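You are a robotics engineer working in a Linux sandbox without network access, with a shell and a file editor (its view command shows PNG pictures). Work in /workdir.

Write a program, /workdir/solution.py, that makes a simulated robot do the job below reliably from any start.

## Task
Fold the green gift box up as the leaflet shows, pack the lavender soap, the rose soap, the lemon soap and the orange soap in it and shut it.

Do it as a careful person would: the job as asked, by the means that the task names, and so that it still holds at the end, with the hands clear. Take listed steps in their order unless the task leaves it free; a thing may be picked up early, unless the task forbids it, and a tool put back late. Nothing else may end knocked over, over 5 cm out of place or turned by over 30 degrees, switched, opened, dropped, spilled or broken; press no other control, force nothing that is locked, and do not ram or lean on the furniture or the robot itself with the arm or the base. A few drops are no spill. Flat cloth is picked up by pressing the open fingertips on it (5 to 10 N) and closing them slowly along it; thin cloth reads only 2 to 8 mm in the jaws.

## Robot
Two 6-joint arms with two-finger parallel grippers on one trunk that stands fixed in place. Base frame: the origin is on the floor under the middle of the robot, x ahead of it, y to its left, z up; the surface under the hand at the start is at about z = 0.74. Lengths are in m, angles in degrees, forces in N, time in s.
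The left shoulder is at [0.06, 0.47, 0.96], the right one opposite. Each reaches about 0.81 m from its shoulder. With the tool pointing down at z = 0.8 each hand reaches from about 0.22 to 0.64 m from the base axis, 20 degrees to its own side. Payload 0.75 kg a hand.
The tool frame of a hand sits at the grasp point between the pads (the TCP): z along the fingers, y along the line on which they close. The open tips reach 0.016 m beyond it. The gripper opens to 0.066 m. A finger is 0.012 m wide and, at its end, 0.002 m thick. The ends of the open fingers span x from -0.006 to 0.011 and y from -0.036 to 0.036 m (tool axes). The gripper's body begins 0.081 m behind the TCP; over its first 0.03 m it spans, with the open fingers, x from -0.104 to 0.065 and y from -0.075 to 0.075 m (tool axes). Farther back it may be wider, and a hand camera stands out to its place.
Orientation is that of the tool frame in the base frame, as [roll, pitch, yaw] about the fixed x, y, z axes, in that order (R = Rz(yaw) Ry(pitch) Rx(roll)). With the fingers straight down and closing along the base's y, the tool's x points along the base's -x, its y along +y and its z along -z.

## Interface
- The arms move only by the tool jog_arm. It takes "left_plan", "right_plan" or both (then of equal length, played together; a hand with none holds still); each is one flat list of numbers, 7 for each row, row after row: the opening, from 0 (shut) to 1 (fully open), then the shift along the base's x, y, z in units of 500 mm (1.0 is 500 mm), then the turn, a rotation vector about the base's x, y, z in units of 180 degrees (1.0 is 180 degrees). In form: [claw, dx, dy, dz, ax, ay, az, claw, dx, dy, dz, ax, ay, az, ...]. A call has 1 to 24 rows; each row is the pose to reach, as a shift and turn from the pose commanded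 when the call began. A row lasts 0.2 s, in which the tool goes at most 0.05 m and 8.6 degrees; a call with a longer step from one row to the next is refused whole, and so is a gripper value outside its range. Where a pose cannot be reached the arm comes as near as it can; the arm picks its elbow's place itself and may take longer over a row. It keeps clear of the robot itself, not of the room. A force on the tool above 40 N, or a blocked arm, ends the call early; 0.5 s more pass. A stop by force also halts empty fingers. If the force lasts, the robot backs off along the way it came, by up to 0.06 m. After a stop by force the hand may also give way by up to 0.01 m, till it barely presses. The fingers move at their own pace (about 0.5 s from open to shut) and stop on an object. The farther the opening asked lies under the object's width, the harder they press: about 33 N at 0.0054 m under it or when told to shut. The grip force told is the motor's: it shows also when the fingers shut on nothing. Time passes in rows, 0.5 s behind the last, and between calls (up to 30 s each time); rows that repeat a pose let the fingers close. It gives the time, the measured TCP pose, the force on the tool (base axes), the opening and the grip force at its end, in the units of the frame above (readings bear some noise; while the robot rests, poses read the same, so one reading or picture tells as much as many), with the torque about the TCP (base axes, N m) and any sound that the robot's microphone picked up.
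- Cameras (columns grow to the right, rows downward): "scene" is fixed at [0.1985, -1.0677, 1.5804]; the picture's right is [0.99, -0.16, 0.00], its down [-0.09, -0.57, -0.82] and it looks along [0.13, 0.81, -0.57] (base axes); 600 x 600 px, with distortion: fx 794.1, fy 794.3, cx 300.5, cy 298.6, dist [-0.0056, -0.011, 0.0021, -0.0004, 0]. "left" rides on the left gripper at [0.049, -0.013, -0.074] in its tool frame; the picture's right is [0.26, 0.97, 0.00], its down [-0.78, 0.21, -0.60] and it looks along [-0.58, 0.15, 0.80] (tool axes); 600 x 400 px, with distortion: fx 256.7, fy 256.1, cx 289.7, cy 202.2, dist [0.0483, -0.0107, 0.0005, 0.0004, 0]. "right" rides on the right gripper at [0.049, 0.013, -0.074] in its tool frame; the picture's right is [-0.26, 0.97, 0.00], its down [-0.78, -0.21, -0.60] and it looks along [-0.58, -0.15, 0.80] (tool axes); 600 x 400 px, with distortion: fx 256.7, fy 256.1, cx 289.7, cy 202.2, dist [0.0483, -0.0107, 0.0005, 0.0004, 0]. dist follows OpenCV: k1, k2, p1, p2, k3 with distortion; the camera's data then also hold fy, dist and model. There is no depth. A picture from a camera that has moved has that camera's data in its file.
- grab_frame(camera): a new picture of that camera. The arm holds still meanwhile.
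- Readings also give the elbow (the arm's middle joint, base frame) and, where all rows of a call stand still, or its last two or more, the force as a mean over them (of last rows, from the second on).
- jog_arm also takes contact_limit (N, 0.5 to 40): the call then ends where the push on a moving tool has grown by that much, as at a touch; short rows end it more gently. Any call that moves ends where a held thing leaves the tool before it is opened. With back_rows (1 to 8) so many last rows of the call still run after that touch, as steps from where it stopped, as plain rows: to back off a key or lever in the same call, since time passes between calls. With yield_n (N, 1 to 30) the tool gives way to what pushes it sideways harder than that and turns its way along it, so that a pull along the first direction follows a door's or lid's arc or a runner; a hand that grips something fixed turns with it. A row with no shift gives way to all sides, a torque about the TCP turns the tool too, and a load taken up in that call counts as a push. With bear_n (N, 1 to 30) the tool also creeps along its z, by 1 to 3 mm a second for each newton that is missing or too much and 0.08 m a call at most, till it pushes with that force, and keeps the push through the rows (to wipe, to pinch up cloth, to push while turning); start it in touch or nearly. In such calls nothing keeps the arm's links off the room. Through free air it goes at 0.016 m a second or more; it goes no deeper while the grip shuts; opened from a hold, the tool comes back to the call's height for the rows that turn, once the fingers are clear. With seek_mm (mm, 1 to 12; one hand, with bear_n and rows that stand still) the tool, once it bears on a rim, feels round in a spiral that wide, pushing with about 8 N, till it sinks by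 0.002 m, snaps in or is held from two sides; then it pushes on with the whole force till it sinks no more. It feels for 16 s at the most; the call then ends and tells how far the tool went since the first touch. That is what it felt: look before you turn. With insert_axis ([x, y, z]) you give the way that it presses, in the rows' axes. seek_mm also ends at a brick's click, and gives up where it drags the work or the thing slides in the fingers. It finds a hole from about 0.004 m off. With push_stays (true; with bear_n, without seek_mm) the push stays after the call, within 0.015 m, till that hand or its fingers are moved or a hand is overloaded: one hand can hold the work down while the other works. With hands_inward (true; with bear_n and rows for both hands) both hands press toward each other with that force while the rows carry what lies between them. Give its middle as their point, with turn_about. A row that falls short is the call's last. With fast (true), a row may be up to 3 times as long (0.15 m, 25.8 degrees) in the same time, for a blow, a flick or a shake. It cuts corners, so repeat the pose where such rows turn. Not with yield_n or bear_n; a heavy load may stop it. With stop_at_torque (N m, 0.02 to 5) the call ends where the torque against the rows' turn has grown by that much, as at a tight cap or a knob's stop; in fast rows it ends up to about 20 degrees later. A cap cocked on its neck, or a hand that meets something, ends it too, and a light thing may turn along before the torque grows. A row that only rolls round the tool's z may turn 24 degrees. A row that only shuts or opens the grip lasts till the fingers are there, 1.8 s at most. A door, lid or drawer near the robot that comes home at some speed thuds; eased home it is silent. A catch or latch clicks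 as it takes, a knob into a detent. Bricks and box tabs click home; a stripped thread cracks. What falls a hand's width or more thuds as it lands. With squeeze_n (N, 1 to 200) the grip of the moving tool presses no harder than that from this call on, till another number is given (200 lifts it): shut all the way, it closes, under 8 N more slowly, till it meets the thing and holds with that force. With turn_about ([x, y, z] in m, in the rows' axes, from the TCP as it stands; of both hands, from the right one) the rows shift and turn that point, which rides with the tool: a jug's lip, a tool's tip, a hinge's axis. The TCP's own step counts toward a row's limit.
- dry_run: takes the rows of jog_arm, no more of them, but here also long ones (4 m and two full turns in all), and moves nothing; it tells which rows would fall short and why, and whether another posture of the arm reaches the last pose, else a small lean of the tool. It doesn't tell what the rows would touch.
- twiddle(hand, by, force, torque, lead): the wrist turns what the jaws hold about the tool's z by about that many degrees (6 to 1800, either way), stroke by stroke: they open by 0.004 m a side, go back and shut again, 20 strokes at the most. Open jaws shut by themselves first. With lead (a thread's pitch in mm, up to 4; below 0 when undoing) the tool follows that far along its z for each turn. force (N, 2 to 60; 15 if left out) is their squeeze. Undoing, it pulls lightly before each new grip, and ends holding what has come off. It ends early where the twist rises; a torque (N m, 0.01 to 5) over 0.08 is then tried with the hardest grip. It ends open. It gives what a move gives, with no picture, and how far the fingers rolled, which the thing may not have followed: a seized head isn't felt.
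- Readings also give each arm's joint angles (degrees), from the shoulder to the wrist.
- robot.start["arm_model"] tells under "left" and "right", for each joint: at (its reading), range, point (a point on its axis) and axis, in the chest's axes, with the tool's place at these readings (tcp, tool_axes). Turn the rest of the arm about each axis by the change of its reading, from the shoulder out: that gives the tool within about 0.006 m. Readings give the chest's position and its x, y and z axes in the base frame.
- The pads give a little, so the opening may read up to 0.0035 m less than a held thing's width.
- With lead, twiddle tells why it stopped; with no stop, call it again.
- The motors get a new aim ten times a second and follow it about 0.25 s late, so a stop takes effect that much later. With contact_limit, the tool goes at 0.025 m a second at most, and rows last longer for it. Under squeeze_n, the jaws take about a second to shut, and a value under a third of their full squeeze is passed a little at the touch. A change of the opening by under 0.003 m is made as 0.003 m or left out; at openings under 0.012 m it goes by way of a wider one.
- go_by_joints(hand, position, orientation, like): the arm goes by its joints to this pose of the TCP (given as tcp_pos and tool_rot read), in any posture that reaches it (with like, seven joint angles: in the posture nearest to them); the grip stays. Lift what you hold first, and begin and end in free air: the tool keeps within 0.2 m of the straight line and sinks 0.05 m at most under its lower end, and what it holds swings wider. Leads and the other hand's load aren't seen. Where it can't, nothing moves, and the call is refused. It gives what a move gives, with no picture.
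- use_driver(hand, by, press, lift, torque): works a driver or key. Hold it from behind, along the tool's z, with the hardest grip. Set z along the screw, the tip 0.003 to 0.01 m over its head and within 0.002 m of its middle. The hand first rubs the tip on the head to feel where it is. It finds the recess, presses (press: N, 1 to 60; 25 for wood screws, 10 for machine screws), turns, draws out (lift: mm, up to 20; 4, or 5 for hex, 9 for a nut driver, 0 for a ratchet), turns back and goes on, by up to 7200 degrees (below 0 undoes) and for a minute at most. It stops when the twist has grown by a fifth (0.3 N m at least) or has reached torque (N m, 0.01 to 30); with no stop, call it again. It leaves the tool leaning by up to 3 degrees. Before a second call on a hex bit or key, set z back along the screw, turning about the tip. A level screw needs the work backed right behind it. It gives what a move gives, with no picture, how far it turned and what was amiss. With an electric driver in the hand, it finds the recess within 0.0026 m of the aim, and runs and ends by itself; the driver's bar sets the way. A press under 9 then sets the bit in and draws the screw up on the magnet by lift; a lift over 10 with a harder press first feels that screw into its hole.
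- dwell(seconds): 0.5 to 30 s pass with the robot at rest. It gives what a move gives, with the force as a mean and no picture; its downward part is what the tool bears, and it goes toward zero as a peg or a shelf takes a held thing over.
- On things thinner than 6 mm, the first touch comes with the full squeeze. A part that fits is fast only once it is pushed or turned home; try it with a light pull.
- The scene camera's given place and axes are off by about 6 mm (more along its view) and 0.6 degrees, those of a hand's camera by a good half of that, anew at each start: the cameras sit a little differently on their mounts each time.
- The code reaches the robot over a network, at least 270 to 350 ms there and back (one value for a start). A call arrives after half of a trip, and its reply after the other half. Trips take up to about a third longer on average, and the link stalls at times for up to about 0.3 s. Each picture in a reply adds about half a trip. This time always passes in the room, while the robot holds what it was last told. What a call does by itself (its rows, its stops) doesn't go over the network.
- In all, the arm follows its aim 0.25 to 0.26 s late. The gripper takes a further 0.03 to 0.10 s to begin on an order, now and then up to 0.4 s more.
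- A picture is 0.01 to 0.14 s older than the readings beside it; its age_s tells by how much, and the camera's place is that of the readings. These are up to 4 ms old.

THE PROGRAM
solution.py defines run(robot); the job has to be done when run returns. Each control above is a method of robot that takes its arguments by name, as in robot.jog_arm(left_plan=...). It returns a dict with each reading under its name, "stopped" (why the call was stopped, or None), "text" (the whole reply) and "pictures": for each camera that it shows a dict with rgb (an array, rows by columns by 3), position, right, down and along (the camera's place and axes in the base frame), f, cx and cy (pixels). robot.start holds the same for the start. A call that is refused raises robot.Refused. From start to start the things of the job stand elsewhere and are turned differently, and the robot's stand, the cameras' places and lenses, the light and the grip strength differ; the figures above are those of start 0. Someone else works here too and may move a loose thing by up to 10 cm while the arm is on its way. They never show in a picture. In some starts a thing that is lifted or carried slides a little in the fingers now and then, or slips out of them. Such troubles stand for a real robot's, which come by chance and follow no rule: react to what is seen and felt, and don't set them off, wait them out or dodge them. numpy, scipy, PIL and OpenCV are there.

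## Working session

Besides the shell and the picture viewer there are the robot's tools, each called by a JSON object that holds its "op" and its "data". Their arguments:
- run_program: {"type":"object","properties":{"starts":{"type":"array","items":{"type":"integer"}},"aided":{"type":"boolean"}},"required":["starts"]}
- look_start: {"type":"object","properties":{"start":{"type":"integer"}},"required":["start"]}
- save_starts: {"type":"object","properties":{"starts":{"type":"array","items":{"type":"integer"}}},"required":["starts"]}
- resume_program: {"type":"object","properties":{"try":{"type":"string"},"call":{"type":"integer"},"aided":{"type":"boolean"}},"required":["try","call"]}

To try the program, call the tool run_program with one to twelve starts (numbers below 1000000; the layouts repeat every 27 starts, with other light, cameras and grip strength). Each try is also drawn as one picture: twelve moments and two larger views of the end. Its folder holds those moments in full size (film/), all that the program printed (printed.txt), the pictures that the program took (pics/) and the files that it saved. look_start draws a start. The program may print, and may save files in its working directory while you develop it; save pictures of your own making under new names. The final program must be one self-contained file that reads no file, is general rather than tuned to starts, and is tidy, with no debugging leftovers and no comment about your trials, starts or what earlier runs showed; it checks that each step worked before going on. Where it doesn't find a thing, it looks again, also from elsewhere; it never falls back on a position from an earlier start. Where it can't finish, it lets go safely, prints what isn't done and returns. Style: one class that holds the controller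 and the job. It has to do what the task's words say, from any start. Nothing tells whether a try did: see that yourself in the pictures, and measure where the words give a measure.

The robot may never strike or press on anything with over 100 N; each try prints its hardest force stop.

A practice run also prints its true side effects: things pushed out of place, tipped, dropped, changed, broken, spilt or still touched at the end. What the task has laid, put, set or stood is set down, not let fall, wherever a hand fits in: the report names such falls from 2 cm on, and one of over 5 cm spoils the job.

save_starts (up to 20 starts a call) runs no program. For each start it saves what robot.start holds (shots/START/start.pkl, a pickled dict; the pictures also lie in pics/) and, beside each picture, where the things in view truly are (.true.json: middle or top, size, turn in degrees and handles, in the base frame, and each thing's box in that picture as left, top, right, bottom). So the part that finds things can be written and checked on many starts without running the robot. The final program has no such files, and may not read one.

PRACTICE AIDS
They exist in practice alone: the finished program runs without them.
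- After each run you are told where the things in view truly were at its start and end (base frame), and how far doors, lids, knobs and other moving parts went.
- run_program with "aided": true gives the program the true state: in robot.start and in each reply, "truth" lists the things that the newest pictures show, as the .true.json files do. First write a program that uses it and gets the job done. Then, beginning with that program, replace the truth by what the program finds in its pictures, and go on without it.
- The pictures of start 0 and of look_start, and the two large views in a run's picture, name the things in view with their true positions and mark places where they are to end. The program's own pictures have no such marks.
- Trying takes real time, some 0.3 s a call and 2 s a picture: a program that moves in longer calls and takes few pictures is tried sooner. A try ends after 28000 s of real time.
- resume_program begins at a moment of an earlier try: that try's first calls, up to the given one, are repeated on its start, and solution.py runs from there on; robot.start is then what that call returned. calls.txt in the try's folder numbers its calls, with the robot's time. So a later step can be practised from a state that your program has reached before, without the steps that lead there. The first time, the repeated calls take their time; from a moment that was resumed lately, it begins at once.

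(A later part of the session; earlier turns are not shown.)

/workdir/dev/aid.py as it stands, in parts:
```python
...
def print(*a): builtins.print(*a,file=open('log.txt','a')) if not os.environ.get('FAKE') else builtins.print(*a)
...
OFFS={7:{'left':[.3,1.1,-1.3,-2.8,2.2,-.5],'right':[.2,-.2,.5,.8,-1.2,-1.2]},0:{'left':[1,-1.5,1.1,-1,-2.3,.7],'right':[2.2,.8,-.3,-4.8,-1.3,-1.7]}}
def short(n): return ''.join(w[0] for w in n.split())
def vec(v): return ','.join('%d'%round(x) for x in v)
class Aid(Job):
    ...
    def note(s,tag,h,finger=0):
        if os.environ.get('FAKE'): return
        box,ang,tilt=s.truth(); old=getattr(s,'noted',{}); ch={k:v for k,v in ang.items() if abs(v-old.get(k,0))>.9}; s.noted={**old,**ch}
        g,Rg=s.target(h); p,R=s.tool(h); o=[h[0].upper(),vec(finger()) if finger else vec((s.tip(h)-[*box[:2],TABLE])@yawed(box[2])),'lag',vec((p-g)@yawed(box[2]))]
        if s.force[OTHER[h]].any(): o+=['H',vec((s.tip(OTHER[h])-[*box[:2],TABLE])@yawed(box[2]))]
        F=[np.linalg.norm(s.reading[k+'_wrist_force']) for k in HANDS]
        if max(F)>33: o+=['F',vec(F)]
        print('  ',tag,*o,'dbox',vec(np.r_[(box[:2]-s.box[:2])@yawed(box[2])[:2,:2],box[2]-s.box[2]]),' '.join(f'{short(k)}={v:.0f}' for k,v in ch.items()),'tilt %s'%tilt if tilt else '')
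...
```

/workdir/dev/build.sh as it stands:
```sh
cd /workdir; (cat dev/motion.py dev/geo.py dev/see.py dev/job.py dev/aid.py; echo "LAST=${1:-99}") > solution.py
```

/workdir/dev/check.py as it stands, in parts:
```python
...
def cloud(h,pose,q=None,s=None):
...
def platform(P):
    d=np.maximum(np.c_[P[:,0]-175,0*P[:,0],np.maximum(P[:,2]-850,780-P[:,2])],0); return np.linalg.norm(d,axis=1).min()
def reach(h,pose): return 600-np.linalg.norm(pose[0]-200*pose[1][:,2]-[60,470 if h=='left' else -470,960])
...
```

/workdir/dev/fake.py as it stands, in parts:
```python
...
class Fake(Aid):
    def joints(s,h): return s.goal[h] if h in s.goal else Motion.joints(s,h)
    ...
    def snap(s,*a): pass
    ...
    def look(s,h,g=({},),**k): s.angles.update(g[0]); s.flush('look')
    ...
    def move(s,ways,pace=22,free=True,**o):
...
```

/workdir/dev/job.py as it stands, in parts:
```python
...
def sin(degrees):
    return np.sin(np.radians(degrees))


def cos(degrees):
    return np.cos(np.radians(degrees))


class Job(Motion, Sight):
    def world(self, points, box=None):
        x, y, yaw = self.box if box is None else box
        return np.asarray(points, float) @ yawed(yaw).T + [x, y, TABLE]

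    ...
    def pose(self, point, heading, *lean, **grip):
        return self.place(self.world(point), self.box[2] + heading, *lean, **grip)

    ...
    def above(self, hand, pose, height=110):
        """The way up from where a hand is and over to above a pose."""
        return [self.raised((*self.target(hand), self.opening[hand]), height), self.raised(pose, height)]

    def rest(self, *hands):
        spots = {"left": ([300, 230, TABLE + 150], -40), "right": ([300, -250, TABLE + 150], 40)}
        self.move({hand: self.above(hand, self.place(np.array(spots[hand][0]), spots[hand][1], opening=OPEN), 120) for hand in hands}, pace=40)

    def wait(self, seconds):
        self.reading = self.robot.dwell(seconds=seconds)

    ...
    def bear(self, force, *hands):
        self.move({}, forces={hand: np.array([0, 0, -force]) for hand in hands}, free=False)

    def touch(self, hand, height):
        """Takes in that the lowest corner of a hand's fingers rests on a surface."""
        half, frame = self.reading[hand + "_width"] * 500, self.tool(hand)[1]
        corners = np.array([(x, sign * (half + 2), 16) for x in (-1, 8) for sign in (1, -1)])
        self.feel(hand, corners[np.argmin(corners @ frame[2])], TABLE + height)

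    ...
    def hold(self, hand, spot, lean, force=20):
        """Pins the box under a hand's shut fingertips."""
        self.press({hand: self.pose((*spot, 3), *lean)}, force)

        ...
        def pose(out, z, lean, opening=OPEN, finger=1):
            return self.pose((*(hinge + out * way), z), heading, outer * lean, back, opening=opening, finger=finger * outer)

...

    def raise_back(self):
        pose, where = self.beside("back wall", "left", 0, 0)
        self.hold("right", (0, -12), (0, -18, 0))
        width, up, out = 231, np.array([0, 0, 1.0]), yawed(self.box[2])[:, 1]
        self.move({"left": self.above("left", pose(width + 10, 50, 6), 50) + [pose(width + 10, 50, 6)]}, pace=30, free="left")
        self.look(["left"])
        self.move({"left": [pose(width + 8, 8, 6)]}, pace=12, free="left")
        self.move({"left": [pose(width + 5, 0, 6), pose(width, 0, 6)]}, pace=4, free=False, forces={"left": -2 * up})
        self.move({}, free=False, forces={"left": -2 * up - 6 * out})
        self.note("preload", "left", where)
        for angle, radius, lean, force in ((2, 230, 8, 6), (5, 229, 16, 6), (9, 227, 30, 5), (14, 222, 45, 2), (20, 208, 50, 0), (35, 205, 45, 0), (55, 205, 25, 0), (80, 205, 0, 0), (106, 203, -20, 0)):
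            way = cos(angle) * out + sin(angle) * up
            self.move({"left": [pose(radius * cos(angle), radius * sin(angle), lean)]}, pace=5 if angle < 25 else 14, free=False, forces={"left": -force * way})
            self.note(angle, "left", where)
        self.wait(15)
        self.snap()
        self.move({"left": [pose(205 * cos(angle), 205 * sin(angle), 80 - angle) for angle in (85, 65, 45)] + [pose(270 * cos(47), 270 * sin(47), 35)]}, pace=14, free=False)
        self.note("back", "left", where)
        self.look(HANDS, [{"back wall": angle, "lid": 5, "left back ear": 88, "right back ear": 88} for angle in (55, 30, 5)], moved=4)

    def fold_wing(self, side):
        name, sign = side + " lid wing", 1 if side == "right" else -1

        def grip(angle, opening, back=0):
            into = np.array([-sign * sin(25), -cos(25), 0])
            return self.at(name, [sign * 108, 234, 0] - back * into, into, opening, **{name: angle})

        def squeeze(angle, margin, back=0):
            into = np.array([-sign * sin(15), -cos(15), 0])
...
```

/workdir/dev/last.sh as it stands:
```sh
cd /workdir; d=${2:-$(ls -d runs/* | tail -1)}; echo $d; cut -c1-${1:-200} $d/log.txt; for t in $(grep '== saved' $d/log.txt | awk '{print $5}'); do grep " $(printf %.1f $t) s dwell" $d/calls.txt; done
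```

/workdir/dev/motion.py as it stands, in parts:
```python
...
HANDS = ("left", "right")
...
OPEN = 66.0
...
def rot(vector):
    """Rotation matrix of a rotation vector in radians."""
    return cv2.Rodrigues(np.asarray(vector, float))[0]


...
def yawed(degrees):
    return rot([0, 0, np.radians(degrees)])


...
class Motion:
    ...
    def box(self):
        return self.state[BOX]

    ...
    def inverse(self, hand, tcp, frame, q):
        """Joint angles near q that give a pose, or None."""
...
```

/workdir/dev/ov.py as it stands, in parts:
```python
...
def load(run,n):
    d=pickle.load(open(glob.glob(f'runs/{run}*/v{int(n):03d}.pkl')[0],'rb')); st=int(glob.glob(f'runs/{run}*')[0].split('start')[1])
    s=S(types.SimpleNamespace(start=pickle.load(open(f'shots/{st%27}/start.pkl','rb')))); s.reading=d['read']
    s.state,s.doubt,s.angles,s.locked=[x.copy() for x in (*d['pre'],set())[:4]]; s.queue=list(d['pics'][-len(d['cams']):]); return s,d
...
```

```bash
cd /workdir; ls runs | tail -5; sh dev/last.sh 200; ls runs/045_start7 runs/045_start7/pics | head -50; cat dev/check.py; ls start0/pics; ls *.png 2>/dev/null
```

```text
041_start7
042_start7
043_start7
044_start7
045_start7
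runs/045_start7
== seat
   ('leant', 41.4, 2.2) R -32,8 lag 0,4,2 H -1,28,31 dbox 3,-4,-1 iw=53 lbe=85 
   ('over', 13.8, 27.3) R -13,13 lag 3,-2,4 H -2,25,30 dbox 6,0,0 wt=69 iw=111 lbe=89 rbe=95 
   ('upright', 8.4, 27.0) R -12,15 lag 1,5,3 H -1,26,30 dbox 4,-1,-1 rbe=93 
   ('light', 8.6, 10.5) R -12,14 lag -1,4,0 H -1,27,30 dbox 3,-2,-1 rbe=91 
   (8, 8.8, 11.1) R -12,13 lag -1,4,2 H -1,27,30 dbox 3,-2,-1 wt=75 iw=106 
   (12, 9.0, 9.8) R -12,4 lag -3,4,-4 H 0,27,30 dbox 3,-2,-1 wt=77 iw=103 
   (14, 9.0, 9.7) R -12,4 lag -2,4,-1 H 0,26,31 dbox 3,-2,-1 wt=78 iw=102 
   (14, 9.0, 9.1) R -12,4 lag -2,4,2 H 0,26,31 dbox 3,-2,-1  
   ('open', 29.8, 0.0) R -17,12 lag 4,0,2 H -1,25,31 dbox 4,-1,-1 iw=101 
== saved 6 t 457.6
189 457.6 s dwell
runs/045_start7:
calls.txt
film
film.png
log.txt
pics
printed.txt
solution.py
st_457.6.pkl

runs/045_start7/pics:
231_scene.json
231_scene.png
from scipy.spatial import cKDTree
def _box(x,y,z,d=9):
    g=[np.linspace(a,b,max(2,int(abs(b-a)/d)+2)) for a,b in (x,y,z)]
    P=np.stack(np.meshgrid(*g,indexing='ij'),-1); m=np.ones(P.shape[:3],bool); m[1:-1,1:-1,1:-1]=False
    return P[m]
def _finger(t):
    return [(x,y,16-t) for x in np.linspace(max(-30,-1-.364*t),min(28,8+.176*t),3) for y in (.096*t,min(27,2+.477*t))]
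_FING=np.array([p for t in range(0,88,4) for p in _finger(t)])
def _body(h):
    c=-13 if h=='left' else 13
    return np.vstack([_box((-35,20),(-75,75),(-100,-72)),_box((45,65),(c-14,c+14),(-97,-75)),_box((20,45),(c-8,c+8),(-110,-95)),_box((-115,-60),(-21,21),(-140,-90)),_box((-60,-35),(-15,15),(-130,-105)),_box((-32,28),(-30,30),(-235,-100),12)])
_BODY={h:_body(h) for h in HANDS}
def cloud(h,pose,q=None,s=None):
    p,R,w=pose
    f=np.vstack([(_FING+[0,w/2,0])*[1,k,1] for k in (1,-1)])@R.T+p
    b=_BODY[h]@R.T+p
    if q is not None:
        wr=p-200*R[:,2]; ax=s.forward(h,q)[2][3:,3]; ax=ax*np.sign(ax@(np.array([60,470 if h=='left' else -470,1100])-wr))
        e1=np.cross(ax,[0,0,1]); e1/=np.linalg.norm(e1); e2=np.cross(ax,e1)
        b=np.vstack([b]+[wr+np.arange(-20,300,20)[:,None]*ax+30*(np.cos(a)*e1+np.sin(a)*e2) for a in np.arange(8)*np.pi/4])
    return f,b
def _fill(o):
    o=np.array(o,np.float32); lo,hi=o.min(0),o.max(0)
    g=[(u,v) for u in np.arange(lo[0],hi[0],7) for v in np.arange(lo[1],hi[1],7) if cv2.pointPolygonTest(o,(float(u),float(v)),False)>0]
    e=[a+(b-a)*k for a,b in zip(o,np.roll(o,1,0)) for k in np.arange(0,1,4/np.linalg.norm(b-a))]
    P=np.array(g+e); return np.c_[P,0*P[:,0]]
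_PAN={n:_fill(p[3]) for n,p in PANELS.items()}
def boxcloud(s,angles,skip=()):
    return np.vstack([s.world(_PAN[n]@R.T+t) for n,(R,t) in folded(angles).items() if n not in skip])
def platform(P):
    d=np.maximum(np.c_[P[:,0]-175,0*P[:,0],np.maximum(P[:,2]-850,780-P[:,2])],0); return np.linalg.norm(d,axis=1).min()
def reach(h,pose): return 600-np.linalg.norm(pose[0]-200*pose[1][:,2]-[60,470 if h=='left' else -470,960])
def clear(s,poses,angles,qs=None):
    """clearances: hands, and for each hand reach, platform, body to card/table"""
    C={h:cloud(h,p,qs and qs[h],s) for h,p in poses.items()}; out={}
    if len(C)==2: out['hh']=cKDTree(np.vstack(C['left'])).query(np.vstack(C['right']))[0].min()
    T=cKDTree(boxcloud(s,angles))
    for h,(f,b) in C.items():
        out[h[0]+'reach']=reach(h,poses[h]); out[h[0]+'plat']=platform(np.vstack([f,b])); out[h[0]+'body']=min(T.query(b)[0].min(),b[:,2].min()-TABLE)
        if qs: out[h[0]+'j5']=abs(np.degrees(qs[h][4]))
    return out
000_left.json
000_left.png
000_right.json
000_right.png
000_scene.json
000_scene.png
```

View /workdir/start0/pics/000_scene.png

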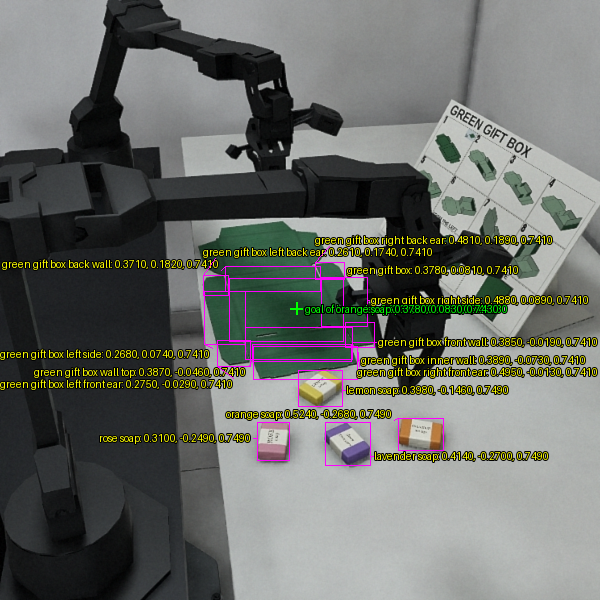

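```bash
cd /workdir; ls runs/*/pics | grep -c png; ls dev/*.png; python3 - <<'E'
import json,glob
T=json.load(open('shots/7/pics/000_scene.true.json')) if glob.glob('shots/7/pics/000_scene.true.json') else None
print(glob.glob('shots/7/*'),glob.glob('shots/7/pics/*'))
for t in (T if isinstance(T,list) else T.get('things',T)):
    print({k:v for k,v in t.items() if k!='box'})
E
```

```text
441
dev/m0.png
dev/m1.png
dev/m2.png
dev/v.png
dev/v2.png
['shots/7/start.pkl', 'shots/7/pics'] ['shots/7/pics/000_scene.png', 'shots/7/pics/000_left.json', 'shots/7/pics/000_left.png', 'shots/7/pics/000_scene.json', 'shots/7/pics/000_scene.true.json', 'shots/7/pics/000_right.true.json', 'shots/7/pics/000_right.png', 'shots/7/pics/000_left.true.json', 'shots/7/pics/000_right.json']
{'name': 'green gift box', 'centre': [0.328, 0.01, 0.741], 'size': [0.173, 0.153, 0.003], 'yaw': -23.0, 'tilt': 0, 'foot_top_z': [0.74, 0.743]}
{'name': 'lavender soap', 'centre': [0.302, -0.336, 0.749], 'size': [0.06, 0.04, 0.018], 'yaw': -40.0, 'tilt': 0, 'foot_top_z': [0.74, 0.758]}
{'name': 'green gift box inside', 'top': [0.329, 0.012, 0.743], 'size': [0.146, 0.116], 'yaw': -23.0}
{'name': 'rose soap', 'centre': [0.541, -0.19, 0.749], 'size': [0.06, 0.04, 0.018], 'yaw': -144.0, 'tilt': 0, 'foot_top_z': [0.74, 0.758]}
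{'name': 'lemon soap', 'centre': [0.372, -0.245, 0.749], 'size': [0.06, 0.04, 0.018], 'yaw': -47.0, 'tilt': 0, 'foot_top_z': [0.74, 0.758]}
{'name': 'orange soap', 'centre': [0.435, -0.343, 0.749], 'size': [0.06, 0.04, 0.018], 'yaw': -50.0, 'tilt': 0, 'foot_top_z': [0.74, 0.758]}
{'name': 'green gift box left side', 'centre': [0.227, 0.054, 0.741], 'moves': 'turns', 'axis': [0.4, 0.92, 0.0], 'pivot': [0.249, 0.044, 0.741], 'now': 0.0, 'shut_open': [90.0, 0.0]}
{'name': 'green gift box front wall', 'centre': [0.288, -0.082, 0.741], 'moves': 'turns', 'axis': [-0.92, 0.4, 0.0], 'pivot': [0.298, -0.06, 0.741], 'now': -0.0, 'shut_open': [90.0, 0.0]}
{'name': 'green gift box wall top', 'centre': [0.278, -0.108, 0.741], 'moves': 'turns', 'axis': [-0.92, 0.4, 0.0], 'pivot': [0.279, -0.104, 0.741], 'now': -0.0, 'shut_open': [90.0, 0.0]}
{'name': 'green gift box back wall', 'centre': [0.368, 0.103, 0.741], 'moves': 'turns', 'axis': [0.92, -0.4, 0.0], 'pivot': [0.359, 0.08, 0.741], 'now': -0.0, 'shut_open': [90.0, 0.0]}
{'name': 'green gift box inner wall', 'centre': [0.267, -0.132, 0.741], 'handles': [[0.261, -0.147, 0.741]], 'moves': 'turns', 'axis': [-0.92, 0.4, 0.0], 'pivot': [0.276, -0.11, 0.741], 'now': 0.0, 'shut_open': [90.0, 0.0]}
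{'name': 'green gift box right side', 'centre': [0.43, -0.034, 0.741], 'moves': 'turns', 'axis': [-0.4, -0.92, 0.0], 'pivot': [0.408, -0.024, 0.741], 'now': 0.0, 'shut_open': [90.0, 0.0]}
{'name': 'green gift box left back ear', 'centre': [0.267, 0.146, 0.741], 'handles': [[0.284, 0.161, 0.741]], 'moves': 'turns', 'axis': [0.92, -0.4, 0.0], 'pivot': [0.255, 0.121, 0.741], 'now': 0.0, 'shut_open': [90.0, 0.0]}
{'name': 'green gift box right front ear', 'centre': [0.389, -0.128, 0.741], 'handles': [[0.376, -0.147, 0.741]], 'moves': 'turns', 'axis': [-0.92, 0.4, 0.0], 'pivot': [0.402, -0.101, 0.741], 'now': -0.0, 'shut_open': [90.0, 0.0]}
{'name': 'green gift box right back ear', 'centre': [0.47, 0.058, 0.741], 'handles': [[0.474, 0.079, 0.741]], 'moves': 'turns', 'axis': [0.92, -0.4, 0.0], 'pivot': [0.46, 0.033, 0.741], 'now': 0.0, 'shut_open': [90.0, 0.0]}
{'name': 'green gift box lid', 'centre': [0.406, 0.19, 0.741], 'moves': 'turns', 'axis': [0.92, -0.4, 0.0], 'pivot': [0.378, 0.125, 0.741], 'now': 0.0, 'shut_open': [90.0, 0.0]}
```

```bash
cd /workdir; python3 - <<'E'
s=open('dev/job.py').read()
s=s.replace("(35, 205, 45, 0), (55, 205, 25, 0), (80, 205, 0, 0), (106, 203, -20, 0)):","(35, 205, 48, 0), (55, 205, 38, 0), (80, 205, 25, 0), (106, 203, 18, 0)):")
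s=s.replace("pose(205 * cos(angle), 205 * sin(angle), 80 - angle) for angle in (85, 65, 45)] + [pose(270 * cos(47), 270 * sin(47), 35)]","pose(205 * cos(angle), 205 * sin(angle), lean) for angle, lean in ((85, 22), (65, 30), (45, 40))] + [pose(270 * cos(47), 270 * sin(47), 40)]")
open('dev/job.py','w').write(s)
E
time python3 dev/fake.py seat 2>&1 | tail -30
```

```text
   look {}
   look {'llim': (10, 1, 173)}
   end {}
   look {'llim': (10, 1, 103)}
   look {}
   end {'llim': (11, 1, 80)}
   look {}
   look {'rlim': (12, 1, 354)}
   look {}
   look {}
   look {}
   look {}
   end {}
   look {}
   look {}
   end {}
== seat
   look {'hh': (17, 230)}
   end {}
== back
   look {}
   look {'hh': (6, 273)}
== wings
   look {}
   look {'lbody': (14, 305)}
   end {'lbody': (14, 305), 'lj5': (12, 303), 'llim': (11, 5, 297)}
== flap
   look {}
   look {'lbody': (1, 330), 'llim': (11, 4, 330)}
   look {}
real	0m6.754s
user	0m6.779s
sys	0m0.063s
```

```bash
cd /workdir; python3 - <<'E'
s=open('dev/job.py').read()
a=s.index("    def raise_back(self):"); b=s.index("    def fold_wing(self")
new='''    def raise_back(self):
        beside, where = self.beside("back wall", "left", 0, 0)

        def pose(out, z, lean):
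            return beside(out, z, lean, 45)
        self.hold("right", (0, -12), (0, -18, 0))
        width, up, out = 231, np.array([0, 0, 1.0]), yawed(self.box[2])[:, 1]
        self.move({"left": self.above("left", pose(width + 10, 50, 10), 50) + [pose(width + 10, 50, 10)]}, pace=30, free="left")
        self.look(["left"])
        self.move({"left": [pose(width + 8, 8, 10)]}, pace=12, free="left")
        self.move({"left": [pose(width + 5, 0, 10), pose(width, 0, 10)]}, pace=4, free=False, forces={"left": -2 * up})
        self.move({}, free=False, forces={"left": -2 * up - 6 * out})
        self.note("preload", "left", where)
        for angle, radius, lean, force in ((2, 230, 12, 6), (5, 229, 18, 6), (9, 227, 30, 5), (14, 222, 45, 2), (20, 208, 50, 0), (35, 205, 48, 0), (55, 205, 38, 0), (80, 205, 25, 0), (106, 203, 18, 0)):
            way = cos(angle) * out + sin(angle) * up
            self.move({"left": [pose(radius * cos(angle), radius * sin(angle), lean)]}, pace=5 if angle < 25 else 14, free=False, forces={"left": -force * way})
            self.note(angle, "left", where)
        self.wait(15)
        self.snap()
        self.move({"left": [pose(205 * cos(angle), 205 * sin(angle), lean) for angle, lean in ((85, 22), (65, 30), (45, 40))] + [pose(270 * cos(47), 270 * sin(47), 40)]}, pace=14, free=False)
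        self.note("back", "left", where)
        self.look(HANDS, [{"back wall": angle, "lid": 5, "left back ear": 88, "right back ear": 88} for angle in (55, 30, 5)], moved=4)

'''
s=s[:a]+new+s[b:]
open('dev/job.py','w').write(s)
E
python3 dev/fake.py back 2>&1 | tail -14; sh dev/build.sh 7
```

```text
   end {}
   look {}
   end {}
== back
   look {}
   look {'hh': (19, 276)}
== wings
   look {}
   look {'lbody': (14, 308)}
   end {'lbody': (14, 308), 'lj5': (12, 306), 'llim': (11, 5, 300)}
== flap
   look {}
   look {'lbody': (1, 333), 'llim': (11, 4, 333)}
   look {}
```

{"op": "resume_program", "data": {"try": "runs/043_start7", "call": 178, "aided": true}}

```text
start 7: the program ran to its end; ended at 541 s after 43 calls; force stops 0; side effects: wr gift is still touched; picture: runs/046_start7/film.png
truly, at the start (base frame, m): green gift box middle [0.328, 0.01, 0.741], turned -23.0 degrees; lavender soap middle [0.302, -0.336, 0.749], turned -40.0 degrees; green gift box inside top [0.329, 0.012, 0.743], turned -23.0 degrees; rose soap middle [0.541, -0.19, 0.749], turned -144.0 degrees; lemon soap middle [0.372, -0.245, 0.749], turned -47.0 degrees; orange soap middle [0.435, -0.343, 0.749], turned -50.0 degrees; green gift box left side middle [0.227, 0.054, 0.741], turned to 0.0 degrees (shut 90.0, open 0.0); green gift box front wall middle [0.288, -0.082, 0.741], turned to -0.0 degrees (shut 90.0, open 0.0); green gift box wall top middle [0.278, -0.108, 0.741], turned to -0.0 degrees (shut 90.0, open 0.0); green gift box back wall middle [0.368, 0.103, 0.741], turned to -0.0 degrees (shut 90.0, open 0.0); green gift box inner wall middle [0.267, -0.132, 0.741], turned to 0.0 degrees (shut 90.0, open 0.0); green gift box right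 side middle [0.43, -0.034, 0.741], turned to 0.0 degrees (shut 90.0, open 0.0); green gift box left back ear middle [0.267, 0.146, 0.741], turned to 0.0 degrees (shut 90.0, open 0.0); green gift box right front ear middle [0.389, -0.128, 0.741], turned to -0.0 degrees (shut 90.0, open 0.0); green gift box right back ear middle [0.47, 0.058, 0.741], turned to 0.0 degrees (shut 90.0, open 0.0); green gift box lid middle [0.406, 0.19, 0.741], turned to 0.0 degrees (shut 90.0, open 0.0)
truly, at the end (base frame, m): green gift box middle [0.404, 0.014, 0.741], turned 8.0 degrees; lavender soap middle [0.302, -0.336, 0.749], turned -40.0 degrees; green gift box inside top [0.404, 0.015, 0.743], turned 8.0 degrees; rose soap middle [0.541, -0.19, 0.749], turned -144.0 degrees; lemon soap middle [0.372, -0.245, 0.749], turned -47.0 degrees; orange soap middle [0.435, -0.343, 0.749], turned -50.0 degrees; green gift box inner wall middle [0.414, -0.055, 0.765], turned to 85.4 degrees (shut 90.0, open 0.0); green gift box front wall middle [0.415, -0.062, 0.766], turned to 89.4 degrees (shut 90.0, open 0.0); green gift box wall top middle [0.414, -0.059, 0.789], turned to 93.8 degrees (shut 90.0, open 0.0); green gift box left side middle [0.319, 0.001, 0.766], turned to 91.6 degrees (shut 90.0, open 0.0); green gift box right side middle [0.489, 0.026, 0.766], turned to 91.3 degrees (shut 90.0, open 0.0); green gift box right back ear middle [0.452, 0.093, 0.765], turned to 92.8 degrees (shut 90.0, open 0.0); green gift box left back ear middle [0.335, 0.078, 0.765], turned to 88.2 degrees (shut 90.0, open 0.0); green gift box back wall middle [0.389, 0.113, 0.742], turned to 0.0 degrees (shut 90.0, open 0.0); green gift box lid middle [0.375, 0.208, 0.742], turned to -0.0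 degrees (shut 90.0, open 0.0); green gift box lid flap middle [0.362, 0.298, 0.742], turned to 0.0 degrees (shut 90.0, open 0.0)
truly, parts that move: green gift box left side turns from 90 (shut) to 0 (open) degrees: 0 at the start, 0 to 91.6 on the way, 91.6 at the end; green gift box front wall turns from 90 (shut) to 0 (open) degrees: -0 at the start, -0 to 90.5 on the way, 89.4 at the end; green gift box wall top turns from 90 (shut) to 0 (open) degrees: -0 at the start, -0 to 98 on the way, 93.8 at the end; green gift box back wall turns from 90 (shut) to 0 (open) degrees: -0 at the start, -0 to 0.5 on the way, 0 at the end; green gift box inner wall turns from 90 (shut) to 0 (open) degrees: 0 at the start, 0 to 112 on the way, 85.4 at the end; green gift box right side turns from 90 (shut) to 0 (open) degrees: 0 at the start, 0 to 91.6 on the way, 91.3 at the end; green gift box left back ear turns from 90 (shut) to 0 (open) degrees: 0 at the start, 0 to 89.7 on the way, 88.2 at the end; green gift box right front ear turns from 90 (shut) to 0 (open) degrees: -0 at the start, -0 to -0 on the way, -0 at the end
```

```bash
cd /workdir; sh dev/last.sh 220; cat runs/046_start7/printed.txt | tail -5
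```

```text
runs/046_start7
== seat
   (41.4, 2.2) R -32,8 lag 0,4,2 H -1,28,31 dbox 3,-4,-1 iw=53 lbe=85 
   (13.8, 27.3) R -13,13 lag 3,-2,4 H -2,25,30 dbox 6,0,0 wt=69 iw=111 lbe=89 rbe=95 
   (8.4, 27.0) R -12,14 lag 0,4,1 H -1,26,30 dbox 4,-1,-1 rbe=93 tilt 1
   (8.6, 12.2) R -12,14 lag 0,4,0 H -1,26,30 dbox 4,-2,-1 rbe=92 
   (8.8, 9.8) R -12,3 lag -1,3,-1 H -1,27,30 dbox 3,-2,-1 wt=80 iw=100 
      HEARD jog_arm {'heard': 'click, click'}
   (29.8, 0.1) R -18,82 lag 2,-1,2 H -1,25,31 dbox 4,-1,-1 iw=99 rbe=93 
LOOK 17 400,17,8 err -3,3,0 n 803 wrong 0.13 lbe=86/88 rbe=92/93 
   pressed R 0,-42,48 lag 3,0,0 dbox 3,-4,0 wt=95 iw=85 
== saved 6 t 479.4
== back
LOOK 18 402,19,9 err -2,5,1 n 212 wrong 0.03 lbe=86/88 rbe=92/93 
   preload L 229,3 lag 3,-2,3 H -5,-9,3 dbox 1,-5,0 wt=94 
   2 L 229,7 lag 2,-1,-1 H -6,-9,3 dbox 1,-5,-1  
   5 L 223,20 lag -1,-4,0 H -5,-8,3 dbox 1,-5,0  
   9 L 220,36 lag -2,-4,0 H -5,-8,3 dbox 1,-5,0  
   14 L 213,53 lag 0,-1,-1 H -5,-8,3 dbox 1,-5,0  
   20 L 195,70 lag 0,-1,-2 H -5,-8,3 dbox 1,-5,0  
   35 L 167,117 lag 2,0,-1 H -5,-8,3 dbox 1,-6,0  
   55 L 116,167 lag -1,-1,-1 H -6,-8,3 dbox 1,-6,0  
   80 L 35,201 lag -1,0,-1 H -6,-8,3 dbox 1,-6,0  
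   106 L -54,192 lag -1,2,-3 H -5,-8,4 dbox 1,-6,0  
   back L 183,196 lag -1,-1,-2 H -6,-8,3 dbox 1,-6,0  
LOOK 19 400,18,9 err -3,4,0 n 882 wrong 0.23 lbe=89/88 rbe=92/93 
== saved 7 t 541.0
197 479.4 s dwell
221 541.0 s dwell
```

View /workdir/runs/046_start7/film.png

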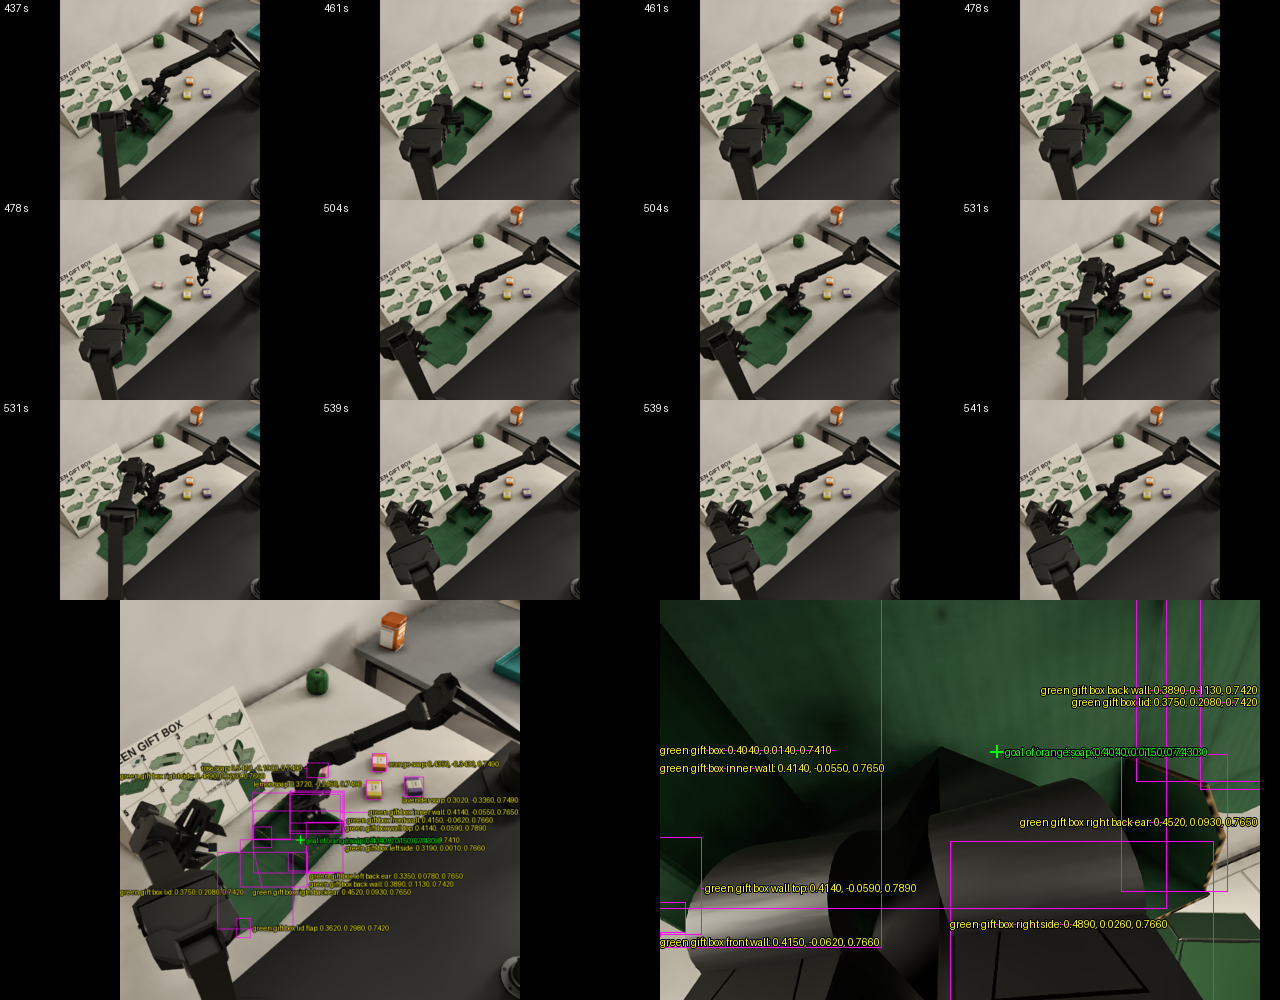

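```bash
cd /workdir; python3 - <<'E'
s=open('dev/job.py').read()
a=s.index("        self.move({\"left\": [pose(width + 8, 8, 10)]}"); b=s.index("            way = cos(angle) * out + sin(angle) * up\n            self.move({\"left\": [pose(radius * cos")
new='''        self.move({"left": [pose(width + 10, 8, 10)]}, pace=12, free="left")
        self.move({"left": [pose(width + 9, -1, 10)]}, pace=4, free=False, forces={"left": -6 * up})
        self.note("down", "left", where)
        self.touch("left", 0)
        self.move({"left": [pose(width - 1, -1, 10)]}, pace=4, free=False, forces={"left": -3 * up - 2 * out})
        self.move({}, free=False, forces={"left": -3 * up - 11 * out})
        self.note("preload", "left", where)
        self.box[:2] += (where()[0] + 2 - width) * out[:2]
        for angle, radius, lean, force in ((2, 229, 11, 11), (5, 228, 16, 11), (9, 227, 28, 9), (14, 222, 45, 4), (20, 208, 50, 0), (35, 205, 48, 0), (55, 205, 38, 0), (80, 205, 25, 0), (106, 203, 18, 0)):
'''
s=s[:a]+new+s[b:]
s=s.replace('''            self.note(angle, "left", where)
        self.wait(15)''','''            if angle < 25:
                self.snap("left")
            self.note(angle, "left", where)
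        self.wait(15)''')
open('dev/job.py','w').write(s)
E
sh dev/build.sh 7
```

```text
(no output)
```

{"op": "resume_program", "data": {"try": "runs/046_start7", "call": 197, "aided": true}}

```text
start 7: the program ran to its end; ended at 496 s after 8 calls; force stops 1, the hardest at 40 N; side effects: wr gift is still touched; picture: runs/047_start7/film.png
truly, at the start (base frame, m): green gift box middle [0.328, 0.01, 0.741], turned -23.0 degrees; lavender soap middle [0.302, -0.336, 0.749], turned -40.0 degrees; green gift box inside top [0.329, 0.012, 0.743], turned -23.0 degrees; rose soap middle [0.541, -0.19, 0.749], turned -144.0 degrees; lemon soap middle [0.372, -0.245, 0.749], turned -47.0 degrees; orange soap middle [0.435, -0.343, 0.749], turned -50.0 degrees; green gift box left side middle [0.227, 0.054, 0.741], turned to 0.0 degrees (shut 90.0, open 0.0); green gift box front wall middle [0.288, -0.082, 0.741], turned to -0.0 degrees (shut 90.0, open 0.0); green gift box wall top middle [0.278, -0.108, 0.741], turned to -0.0 degrees (shut 90.0, open 0.0); green gift box back wall middle [0.368, 0.103, 0.741], turned to -0.0 degrees (shut 90.0, open 0.0); green gift box inner wall middle [0.267, -0.132, 0.741], turned to 0.0 degrees (shut 90.0, open 0.0); green gift box right side middle [0.43, -0.034, 0.741], turned to 0.0 degrees (shut 90.0, open 0.0); green gift box left back ear middle [0.267, 0.146, 0.741], turned to 0.0 degrees (shut 90.0, open 0.0); green gift box right front ear middle [0.389, -0.128, 0.741], turned to -0.0 degrees (shut 90.0, open 0.0); green gift box right back ear middle [0.47, 0.058, 0.741], turned to 0.0 degrees (shut 90.0, open 0.0); green gift box lid middle [0.406, 0.19, 0.741], turned to 0.0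 degrees (shut 90.0, open 0.0)
truly, at the end (base frame, m): green gift box middle [0.404, 0.014, 0.741], turned 8.0 degrees; lavender soap middle [0.302, -0.336, 0.749], turned -40.0 degrees; green gift box inside top [0.404, 0.016, 0.743], turned 8.0 degrees; rose soap middle [0.541, -0.19, 0.749], turned -144.0 degrees; lemon soap middle [0.372, -0.245, 0.749], turned -47.0 degrees; orange soap middle [0.435, -0.343, 0.749], turned -50.0 degrees; green gift box lid flap middle [0.363, 0.298, 0.742], turned to 0.0 degrees (shut 90.0, open 0.0); green gift box inner wall middle [0.414, -0.055, 0.765], turned to 85.4 degrees (shut 90.0, open 0.0); green gift box front wall middle [0.415, -0.062, 0.766], turned to 89.4 degrees (shut 90.0, open 0.0); green gift box wall top middle [0.415, -0.059, 0.789], turned to 93.8 degrees (shut 90.0, open 0.0); green gift box left side middle [0.319, 0.002, 0.766], turned to 91.6 degrees (shut 90.0, open 0.0); green gift box right side middle [0.489, 0.026, 0.766], turned to 91.3 degrees (shut 90.0, open 0.0); green gift box lid middle [0.376, 0.208, 0.742], turned to -0.0 degrees (shut 90.0, open 0.0); green gift box right back ear middle [0.452, 0.093, 0.765], turned to 92.9 degrees (shut 90.0, open 0.0); green gift box left back ear middle [0.335, 0.079, 0.765], turned to 88.2 degrees (shut 90.0, open 0.0); green gift box back wall middle [0.39, 0.114, 0.742], turned to 0.0 degrees (shut 90.0, open 0.0)
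truly, parts that move: green gift box left side turns from 90 (shut) to 0 (open) degrees: 0 at the start, 0 to 91.6 on the way, 91.6 at the end; green gift box front wall turns from 90 (shut) to 0 (open) degrees: -0 at the start, -0 to 90.5 on the way, 89.4 at the end; green gift box wall top turns from 90 (shut) to 0 (open) degrees: -0 at the start, -0 to 98 on the way, 93.8 at the end; green gift box back wall turns from 90 (shut) to 0 (open) degrees: -0 at the start, -0 to 0.5 on the way, 0 at the end; green gift box inner wall turns from 90 (shut) to 0 (open) degrees: 0 at the start, 0 to 112 on the way, 85.4 at the end; green gift box right side turns from 90 (shut) to 0 (open) degrees: 0 at the start, 0 to 91.6 on the way, 91.3 at the end; green gift box left back ear turns from 90 (shut) to 0 (open) degrees: 0 at the start, 0 to 89.7 on the way, 88.2 at the end; green gift box right front ear turns from 90 (shut) to 0 (open) degrees: -0 at the start, -0 to -0 on the way, -0 at the end
```

```bash
cd /workdir; sh dev/last.sh 220
```

```text
runs/047_start7
== back
LOOK 18 402,19,9 err -2,5,1 n 209 wrong 0.03 lbe=86/88 rbe=92/93 
   down L 242,0 lag -2,2,1 H -5,-8,3 dbox 1,-5,-1 wt=94 
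STOP stopped in row 3 (left hand): the force on the tool passed its limit at 40 N (the readings are from after the stop); the commanded pose is now the mea []
elf.raise_back()
    ~~~~~~~~~~~~~~~^^
  File "solution.py", line 729, in raise_back
    self.move({"left": [pose(width - 1, -1, 10)]}, pace=4, free=False, forces={"left": -3 * up - 2 * out})
    ~~~~~~~~~^^^^^^^^^^^^^^^^^^^^^^^^^^^^^^^^^^^^^^^^^^^^^^^^^^^^^^^^^^^^^^^^^^^^^^^^^^^^^^^^^^^^^^^^^^^^^
  File "solution.py", line 144, in move
    self.play(steps[first:first + 24], options)
    ~~~~~~~~~^^^^^^^^^^^^^^^^^^^^^^^^^^^^^^^^^^
  File "solution.py", line 193, in play
    raise Stopped(why or "a row fell short")
<run_path>.Stopped: stopped in row 3 (left hand): the force on the tool passed its limit at 40 N (the readings are from after the stop); the commanded pose is now the measured one
```

```bash
cd /workdir; tail -4 runs/047_start7/calls.txt | cut -c1-600; python3 - <<'E'
s=open('dev/job.py').read()
s=s.replace('''        self.move({"left": [pose(width - 1, -1, 10)]}, pace=4, free=False, forces={"left": -3 * up - 2 * out})
        self.move({}, free=False, forces={"left": -3 * up - 11 * out})
''','''        self.move({"left": [pose(width + 9, 0, 10)]}, free=False, forces={"left": -2 * up})
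        self.note("eased", "left", where)
        for d in (6, 3, 0):
            self.move({"left": [pose(width + d, 0, 10)]}, pace=4, free=False)
            self.note(d, "left", where)
        for f in (4, 8, 11):
            self.move({}, free=False, forces={"left": -2 * up - f * out})
            self.note(f, "left", where)
''')
open('dev/job.py','w').write(s)
s=open('dev/aid.py').read()
s=s.replace("if max(F)>33: o+=['F',vec(F)]","if max(F)>33 or VERB: o+=['F',vec(np.array(s.reading[h+'_wrist_force'])@yawed(box[2])),vec(F)]")
s=s.replace("def short(n)","VERB=1\ndef short(n)")
open('dev/aid.py','w').write(s)
E
sh dev/build.sh 7
```

```text
202 490.6 s grab_frame
203 492.7 s jog_arm
204 494.2 s jog_arm
205 495.8 s jog_arm
```

{"op": "resume_program", "data": {"try": "runs/046_start7", "call": 197, "aided": true}}

```text
start 7: the program ran to its end; ended at 550 s after 35 calls; force stops 0; side effects: wr gift is still touched; picture: runs/048_start7/film.png
truly, at the start (base frame, m): green gift box middle [0.328, 0.01, 0.741], turned -23.0 degrees; lavender soap middle [0.302, -0.336, 0.749], turned -40.0 degrees; green gift box inside top [0.329, 0.012, 0.743], turned -23.0 degrees; rose soap middle [0.541, -0.19, 0.749], turned -144.0 degrees; lemon soap middle [0.372, -0.245, 0.749], turned -47.0 degrees; orange soap middle [0.435, -0.343, 0.749], turned -50.0 degrees; green gift box left side middle [0.227, 0.054, 0.741], turned to 0.0 degrees (shut 90.0, open 0.0); green gift box front wall middle [0.288, -0.082, 0.741], turned to -0.0 degrees (shut 90.0, open 0.0); green gift box wall top middle [0.278, -0.108, 0.741], turned to -0.0 degrees (shut 90.0, open 0.0); green gift box back wall middle [0.368, 0.103, 0.741], turned to -0.0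 degrees (shut 90.0, open 0.0); green gift box inner wall middle [0.267, -0.132, 0.741], turned to 0.0 degrees (shut 90.0, open 0.0); green gift box right side middle [0.43, -0.034, 0.741], turned to 0.0 degrees (shut 90.0, open 0.0); green gift box left back ear middle [0.267, 0.146, 0.741], turned to 0.0 degrees (shut 90.0, open 0.0); green gift box right front ear middle [0.389, -0.128, 0.741], turned to -0.0 degrees (shut 90.0, open 0.0); green gift box right back ear middle [0.47, 0.058, 0.741], turned to 0.0 degrees (shut 90.0, open 0.0); green gift box lid middle [0.406, 0.19, 0.741], turned to 0.0 degrees (shut 90.0, open 0.0)
truly, at the end (base frame, m): green gift box middle [0.404, 0.013, 0.741], turned 8.0 degrees; lavender soap middle [0.302, -0.336, 0.749], turned -40.0 degrees; green gift box inside top [0.404, 0.015, 0.743], turned 8.0 degrees; rose soap middle [0.541, -0.19, 0.749], turned -144.0 degrees; lemon soap middle [0.372, -0.245, 0.749], turned -47.0 degrees; orange soap middle [0.435, -0.343, 0.749], turned -50.0 degrees; green gift box inner wall middle [0.414, -0.056, 0.765], turned to 85.4 degrees (shut 90.0, open 0.0); green gift box front wall middle [0.415, -0.063, 0.766], turned to 89.4 degrees (shut 90.0, open 0.0); green gift box wall top middle [0.414, -0.06, 0.789], turned to 93.8 degrees (shut 90.0, open 0.0); green gift box left side middle [0.319, 0.001, 0.766], turned to 91.6 degrees (shut 90.0, open 0.0); green gift box right side middle [0.489, 0.025, 0.766], turned to 91.3 degrees (shut 90.0, open 0.0); green gift box right back ear middle [0.452, 0.092, 0.765], turned to 92.8 degrees (shut 90.0, open 0.0); green gift box left back ear middle [0.335, 0.078, 0.765], turned to 88.2 degrees (shut 90.0, open 0.0); green gift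 box back wall middle [0.39, 0.113, 0.741], turned to 0.0 degrees (shut 90.0, open 0.0); green gift box lid middle [0.377, 0.207, 0.741], turned to -0.0 degrees (shut 90.0, open 0.0); green gift box lid flap middle [0.364, 0.297, 0.742], turned to 0.1 degrees (shut 90.0, open 0.0)
truly, parts that move: green gift box left side turns from 90 (shut) to 0 (open) degrees: 0 at the start, 0 to 91.6 on the way, 91.6 at the end; green gift box front wall turns from 90 (shut) to 0 (open) degrees: -0 at the start, -0 to 89.4 on the way, 89.4 at the end; green gift box wall top turns from 90 (shut) to 0 (open) degrees: -0 at the start, -0 to 93.8 on the way, 93.8 at the end; green gift box back wall turns from 90 (shut) to 0 (open) degrees: -0 at the start, -0 to -0 on the way, 0 at the end; green gift box inner wall turns from 90 (shut) to 0 (open) degrees: 0 at the start, 0 to 85.4 on the way, 85.4 at the end; green gift box right side turns from 90 (shut) to 0 (open) degrees: 0 at the start, 0 to 91.3 on the way, 91.3 at the end; green gift box left back ear turns from 90 (shut) to 0 (open) degrees: 0 at the start, 0 to 88.3 on the way, 88.2 at the end; green gift box right front ear turns from 90 (shut) to 0 (open) degrees: -0 at the start, -0 to 89.6 on the way, 89.6 at the end
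```

```bash
cd /workdir; sh dev/last.sh 220
```

```text
runs/048_start7
== back
LOOK 18 402,19,9 err -2,5,1 n 425 wrong 0.03 lbe=86/88 rbe=92/93 
   down L 241,0 lag -2,2,1 H -4,-8,4 F -4,5,22 23,27 dbox 1,-5,-1 wt=94 
   eased L 241,1 lag -2,1,1 H -4,-8,4 F -2,3,5 6,30 dbox 1,-5,-1  
   6 L 236,2 lag 0,0,2 H -4,-8,4 F -6,4,3 8,30 dbox 1,-5,-1  
   3 L 235,1 lag 1,2,1 H -5,-9,3 F -6,6,10 13,27 dbox 1,-5,-1  
   0 L 235,1 lag 1,4,0 H -5,-9,3 F -8,12,16 22,28 dbox 1,-5,-1  
   4 L 229,2 lag 2,-2,2 H -5,-9,3 F -4,8,3 10,29 dbox 1,-5,-1  
   8 L 229,2 lag 3,-2,2 H -5,-9,3 F -1,8,-2 9,31 dbox 1,-5,-1  
   11 L 229,2 lag 4,-2,3 H -5,-9,3 F -3,11,-3 12,30 dbox 1,-6,-1  
   preload L 229,2 lag 4,-2,3 H -5,-9,3 F -3,11,-3 12,30 dbox 1,-6,-1  
   2 L 228,9 lag 4,-1,1 H -5,-9,3 F 6,9,-5 12,31 dbox 1,-6,-1 l=2 
   5 L 218,23 lag -1,-8,3 H -5,-8,4 F 6,-4,-5 8,29 dbox 1,-6,-1 l=-0 
   9 L 217,37 lag -4,-7,1 H -5,-8,4 F 6,-3,-5 8,30 dbox 1,-6,-1  
   14 L 213,53 lag -2,-2,-1 H -4,-8,4 F 0,-1,3 4,30 dbox 1,-6,-1  
   20 L 194,71 lag 0,-1,-1 H -5,-9,3 F -1,1,-5 5,29 dbox 1,-6,-1  
   35 L 168,115 lag 1,1,-3 H -5,-9,3 F -1,2,-5 5,28 dbox 1,-6,-1  
   55 L 116,167 lag 0,-1,-1 H -4,-9,3 F 0,0,-5 5,28 dbox 1,-6,-1  
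   80 L 36,200 lag 0,1,-3 H -5,-9,3 F -6,7,-2 10,29 dbox 1,-6,-1  
   106 L -54,193 lag -1,2,-3 H -4,-9,4 F -7,11,-3 14,29 dbox 1,-6,-1  
   back L 184,197 lag 0,0,-1 H -5,-9,3 F 0,-1,-5 5,29 dbox 1,-6,-1  
LOOK 19 400,17,8 err -4,4,0 n 702 wrong 0.23 lbe=88/88 rbe=91/93 
== saved 7 t 549.4
232 549.4 s dwell
```

```bash
cd /workdir
python3 - <<'E'
s=open('dev/job.py').read()
a=s.index("    def raise_back(self):"); b=s.index("    def fold_wing(self")
new='''    def raise_back(self):
        """Folds the back wall by rolling the tray over onto it and back, while the lid lies on the table."""
        def grip(z, opening):
            return self.pose((-30, -72.5, z), 0, 0, 25, opening=opening)

        def rolled(angle):
            (tcp, frame, _), hinge = grip(20, 0), self.world((0, 76.5, 1.5))
            turn = rot(-np.radians(angle) * yawed(self.box[2])[:, 0])
            return hinge + turn @ (tcp - hinge), turn @ frame, 0
        self.move({"left": self.above("left", grip(85, OPEN), 100) + [grip(85, OPEN)]}, pace=30)
        self.look(["left"], moved=4)
        self.move({"left": [grip(60, 40), grip(20, 40)]}, pace=12)
        self.move({"left": [grip(20, 0)]}, free=False)
        self.note(("grip", self.reading["left_width"]), "left")
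        for angles in ((10, 20, 30), (40, 50, 60), (70, 80, 92)):
            self.move({"left": [rolled(angle) for angle in angles]}, pace=15, free=False)
            self.snap()
            self.note(angles, "left")
        self.bear(6, "left")
        self.wait(15)
        self.snap()
        self.note("held", "left")
        self.move({"left": [rolled(angle) for angle in range(80, -1, -10)]}, pace=15, free=False, forces={"left": np.zeros(3)})
        self.move({"left": [grip(20, 40)]}, free=False)
        self.move({"left": [grip(85, 40)]}, pace=15, free=False)
        self.rest("left")
        self.look(HANDS, [{"back wall": angle, "lid": 5, "left back ear": 88, "right back ear": 88} for angle in (55, 30, 5)], moved=8)

'''
s=s[:a]+new+s[b:]
open('dev/job.py','w').write(s)
E
python3 dev/fake.py back 2>&1 | tail -12
```

```text
   look {'lreach': (2, 270), 'llim': (6, 1, 270)}
Traceback (most recent call last):
  File "/workdir/dev/fake.py", line 35, in <module>
    f(); s.flush('end'); s.angles.update(AFTER.get(f.__name__,{}))
    ~^^
  File "<string>", line 411, in back
  File "<string>", line 276, in raise_back
  File "/workdir/dev/fake.py", line 17, in move
    rows={h:s.trace(h,w,pace) for h,w in ways.items()}; n=max(map(len,rows.values()),default=1)
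            ~~~~~~~^^^^^^^^^^
  File "<string>", line 118, in trace
RuntimeError: the left hand does not reach [356.  11. 879.]
```

```bash
cd /workdir; cat > dev/q3.py <<'E'
import os,sys,types; os.environ['FAKE']='1'
for f in ('motion','geo','see','check','job','aid'): exec(open(f'dev/{f}.py').read())
s=Aid(types.SimpleNamespace(start=pickle.load(open('shots/7/start.pkl','rb'))))
print(np.degrees(s.chain['left']['limits']).T)
for box,u,back in (((400,14,8),-40,32),((430,30,8),-40,32),((430,60,8),-30,20),((400,100,8),0,10),((400,100,8),0,0)):
    s.box[:]=box; q=s.joints('left'); print(box,u,back)
    tcp,frame,_=s.pose((u,-72.5,20),0,0,back); hinge=s.world((0,76.5,1.5))
    for a in range(0,100,10):
        T=rot(-np.radians(a)*yawed(box[2])[:,0]); r=s.inverse('left',hinge+T@(tcp-hinge),T@frame,q)
        if r is None: print('  ',a,None); continue
        q=r
        if a%30==0: print('  ',a,np.degrees(q),round(reach('left',(hinge+T@(tcp-hinge),T@frame))),round(platform(np.vstack(cloud('left',(hinge+T@(tcp-hinge),T@frame,10),q,s)))))
E
python3 dev/q3.py
```

```text
[[-175. -104.    2. -175. -105. -175.]
 [ 175.   70.  178.  175.  126.  175.]]
(400, 14, 8) -40 32
   0 [ 70.  65.  42. -34.  70.  89.] 16 84
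   30 [ 67.  35.  91. -56.  29. 128.] 134 85
   50 None
   60 None
   70 None
   80 None
   90 None
(430, 30, 8) -40 32
   0 [ 67.  64.  44. -34.  67.  87.] 19 114
   30 [ 63.  35.  91. -55.  26. 124.] 136 113
   50 None
   60 None
   70 None
   80 None
   90 None
(430, 60, 8) -30 20
   0 [ 60.  59.  51. -21.  64.  76.] 30 140
   30 [ 54.  31.  95. -15.  19.  80.] 148 141
   60 [ 43.  19. 124. 149.  28. -81.] 265 137
   90 [ 29.  31. 138. 146.  81. -84.] 330 73
(400, 100, 8) 0 10
   0 [ 55.  52.  62. -10.  62.  67.] 53 156
   30 [ 46.  28. 100.  21.  24.  40.] 165 158
   60 [ 32.  18. 126. 115.  37. -57.] 271 153
   90 [ 15.  32. 136. 122.  83. -80.] 319 111
(400, 100, 8) 0 0
   0 [51. 56. 53.  0. 70. 59.] 34 174
   30 [42. 31. 93. 33. 36. 27.] 143 174
   60 [ 28.  21. 119.  96.  45. -43.] 243 168
   90 [ 12.  34. 129. 109.  84. -73.] 286 141
```

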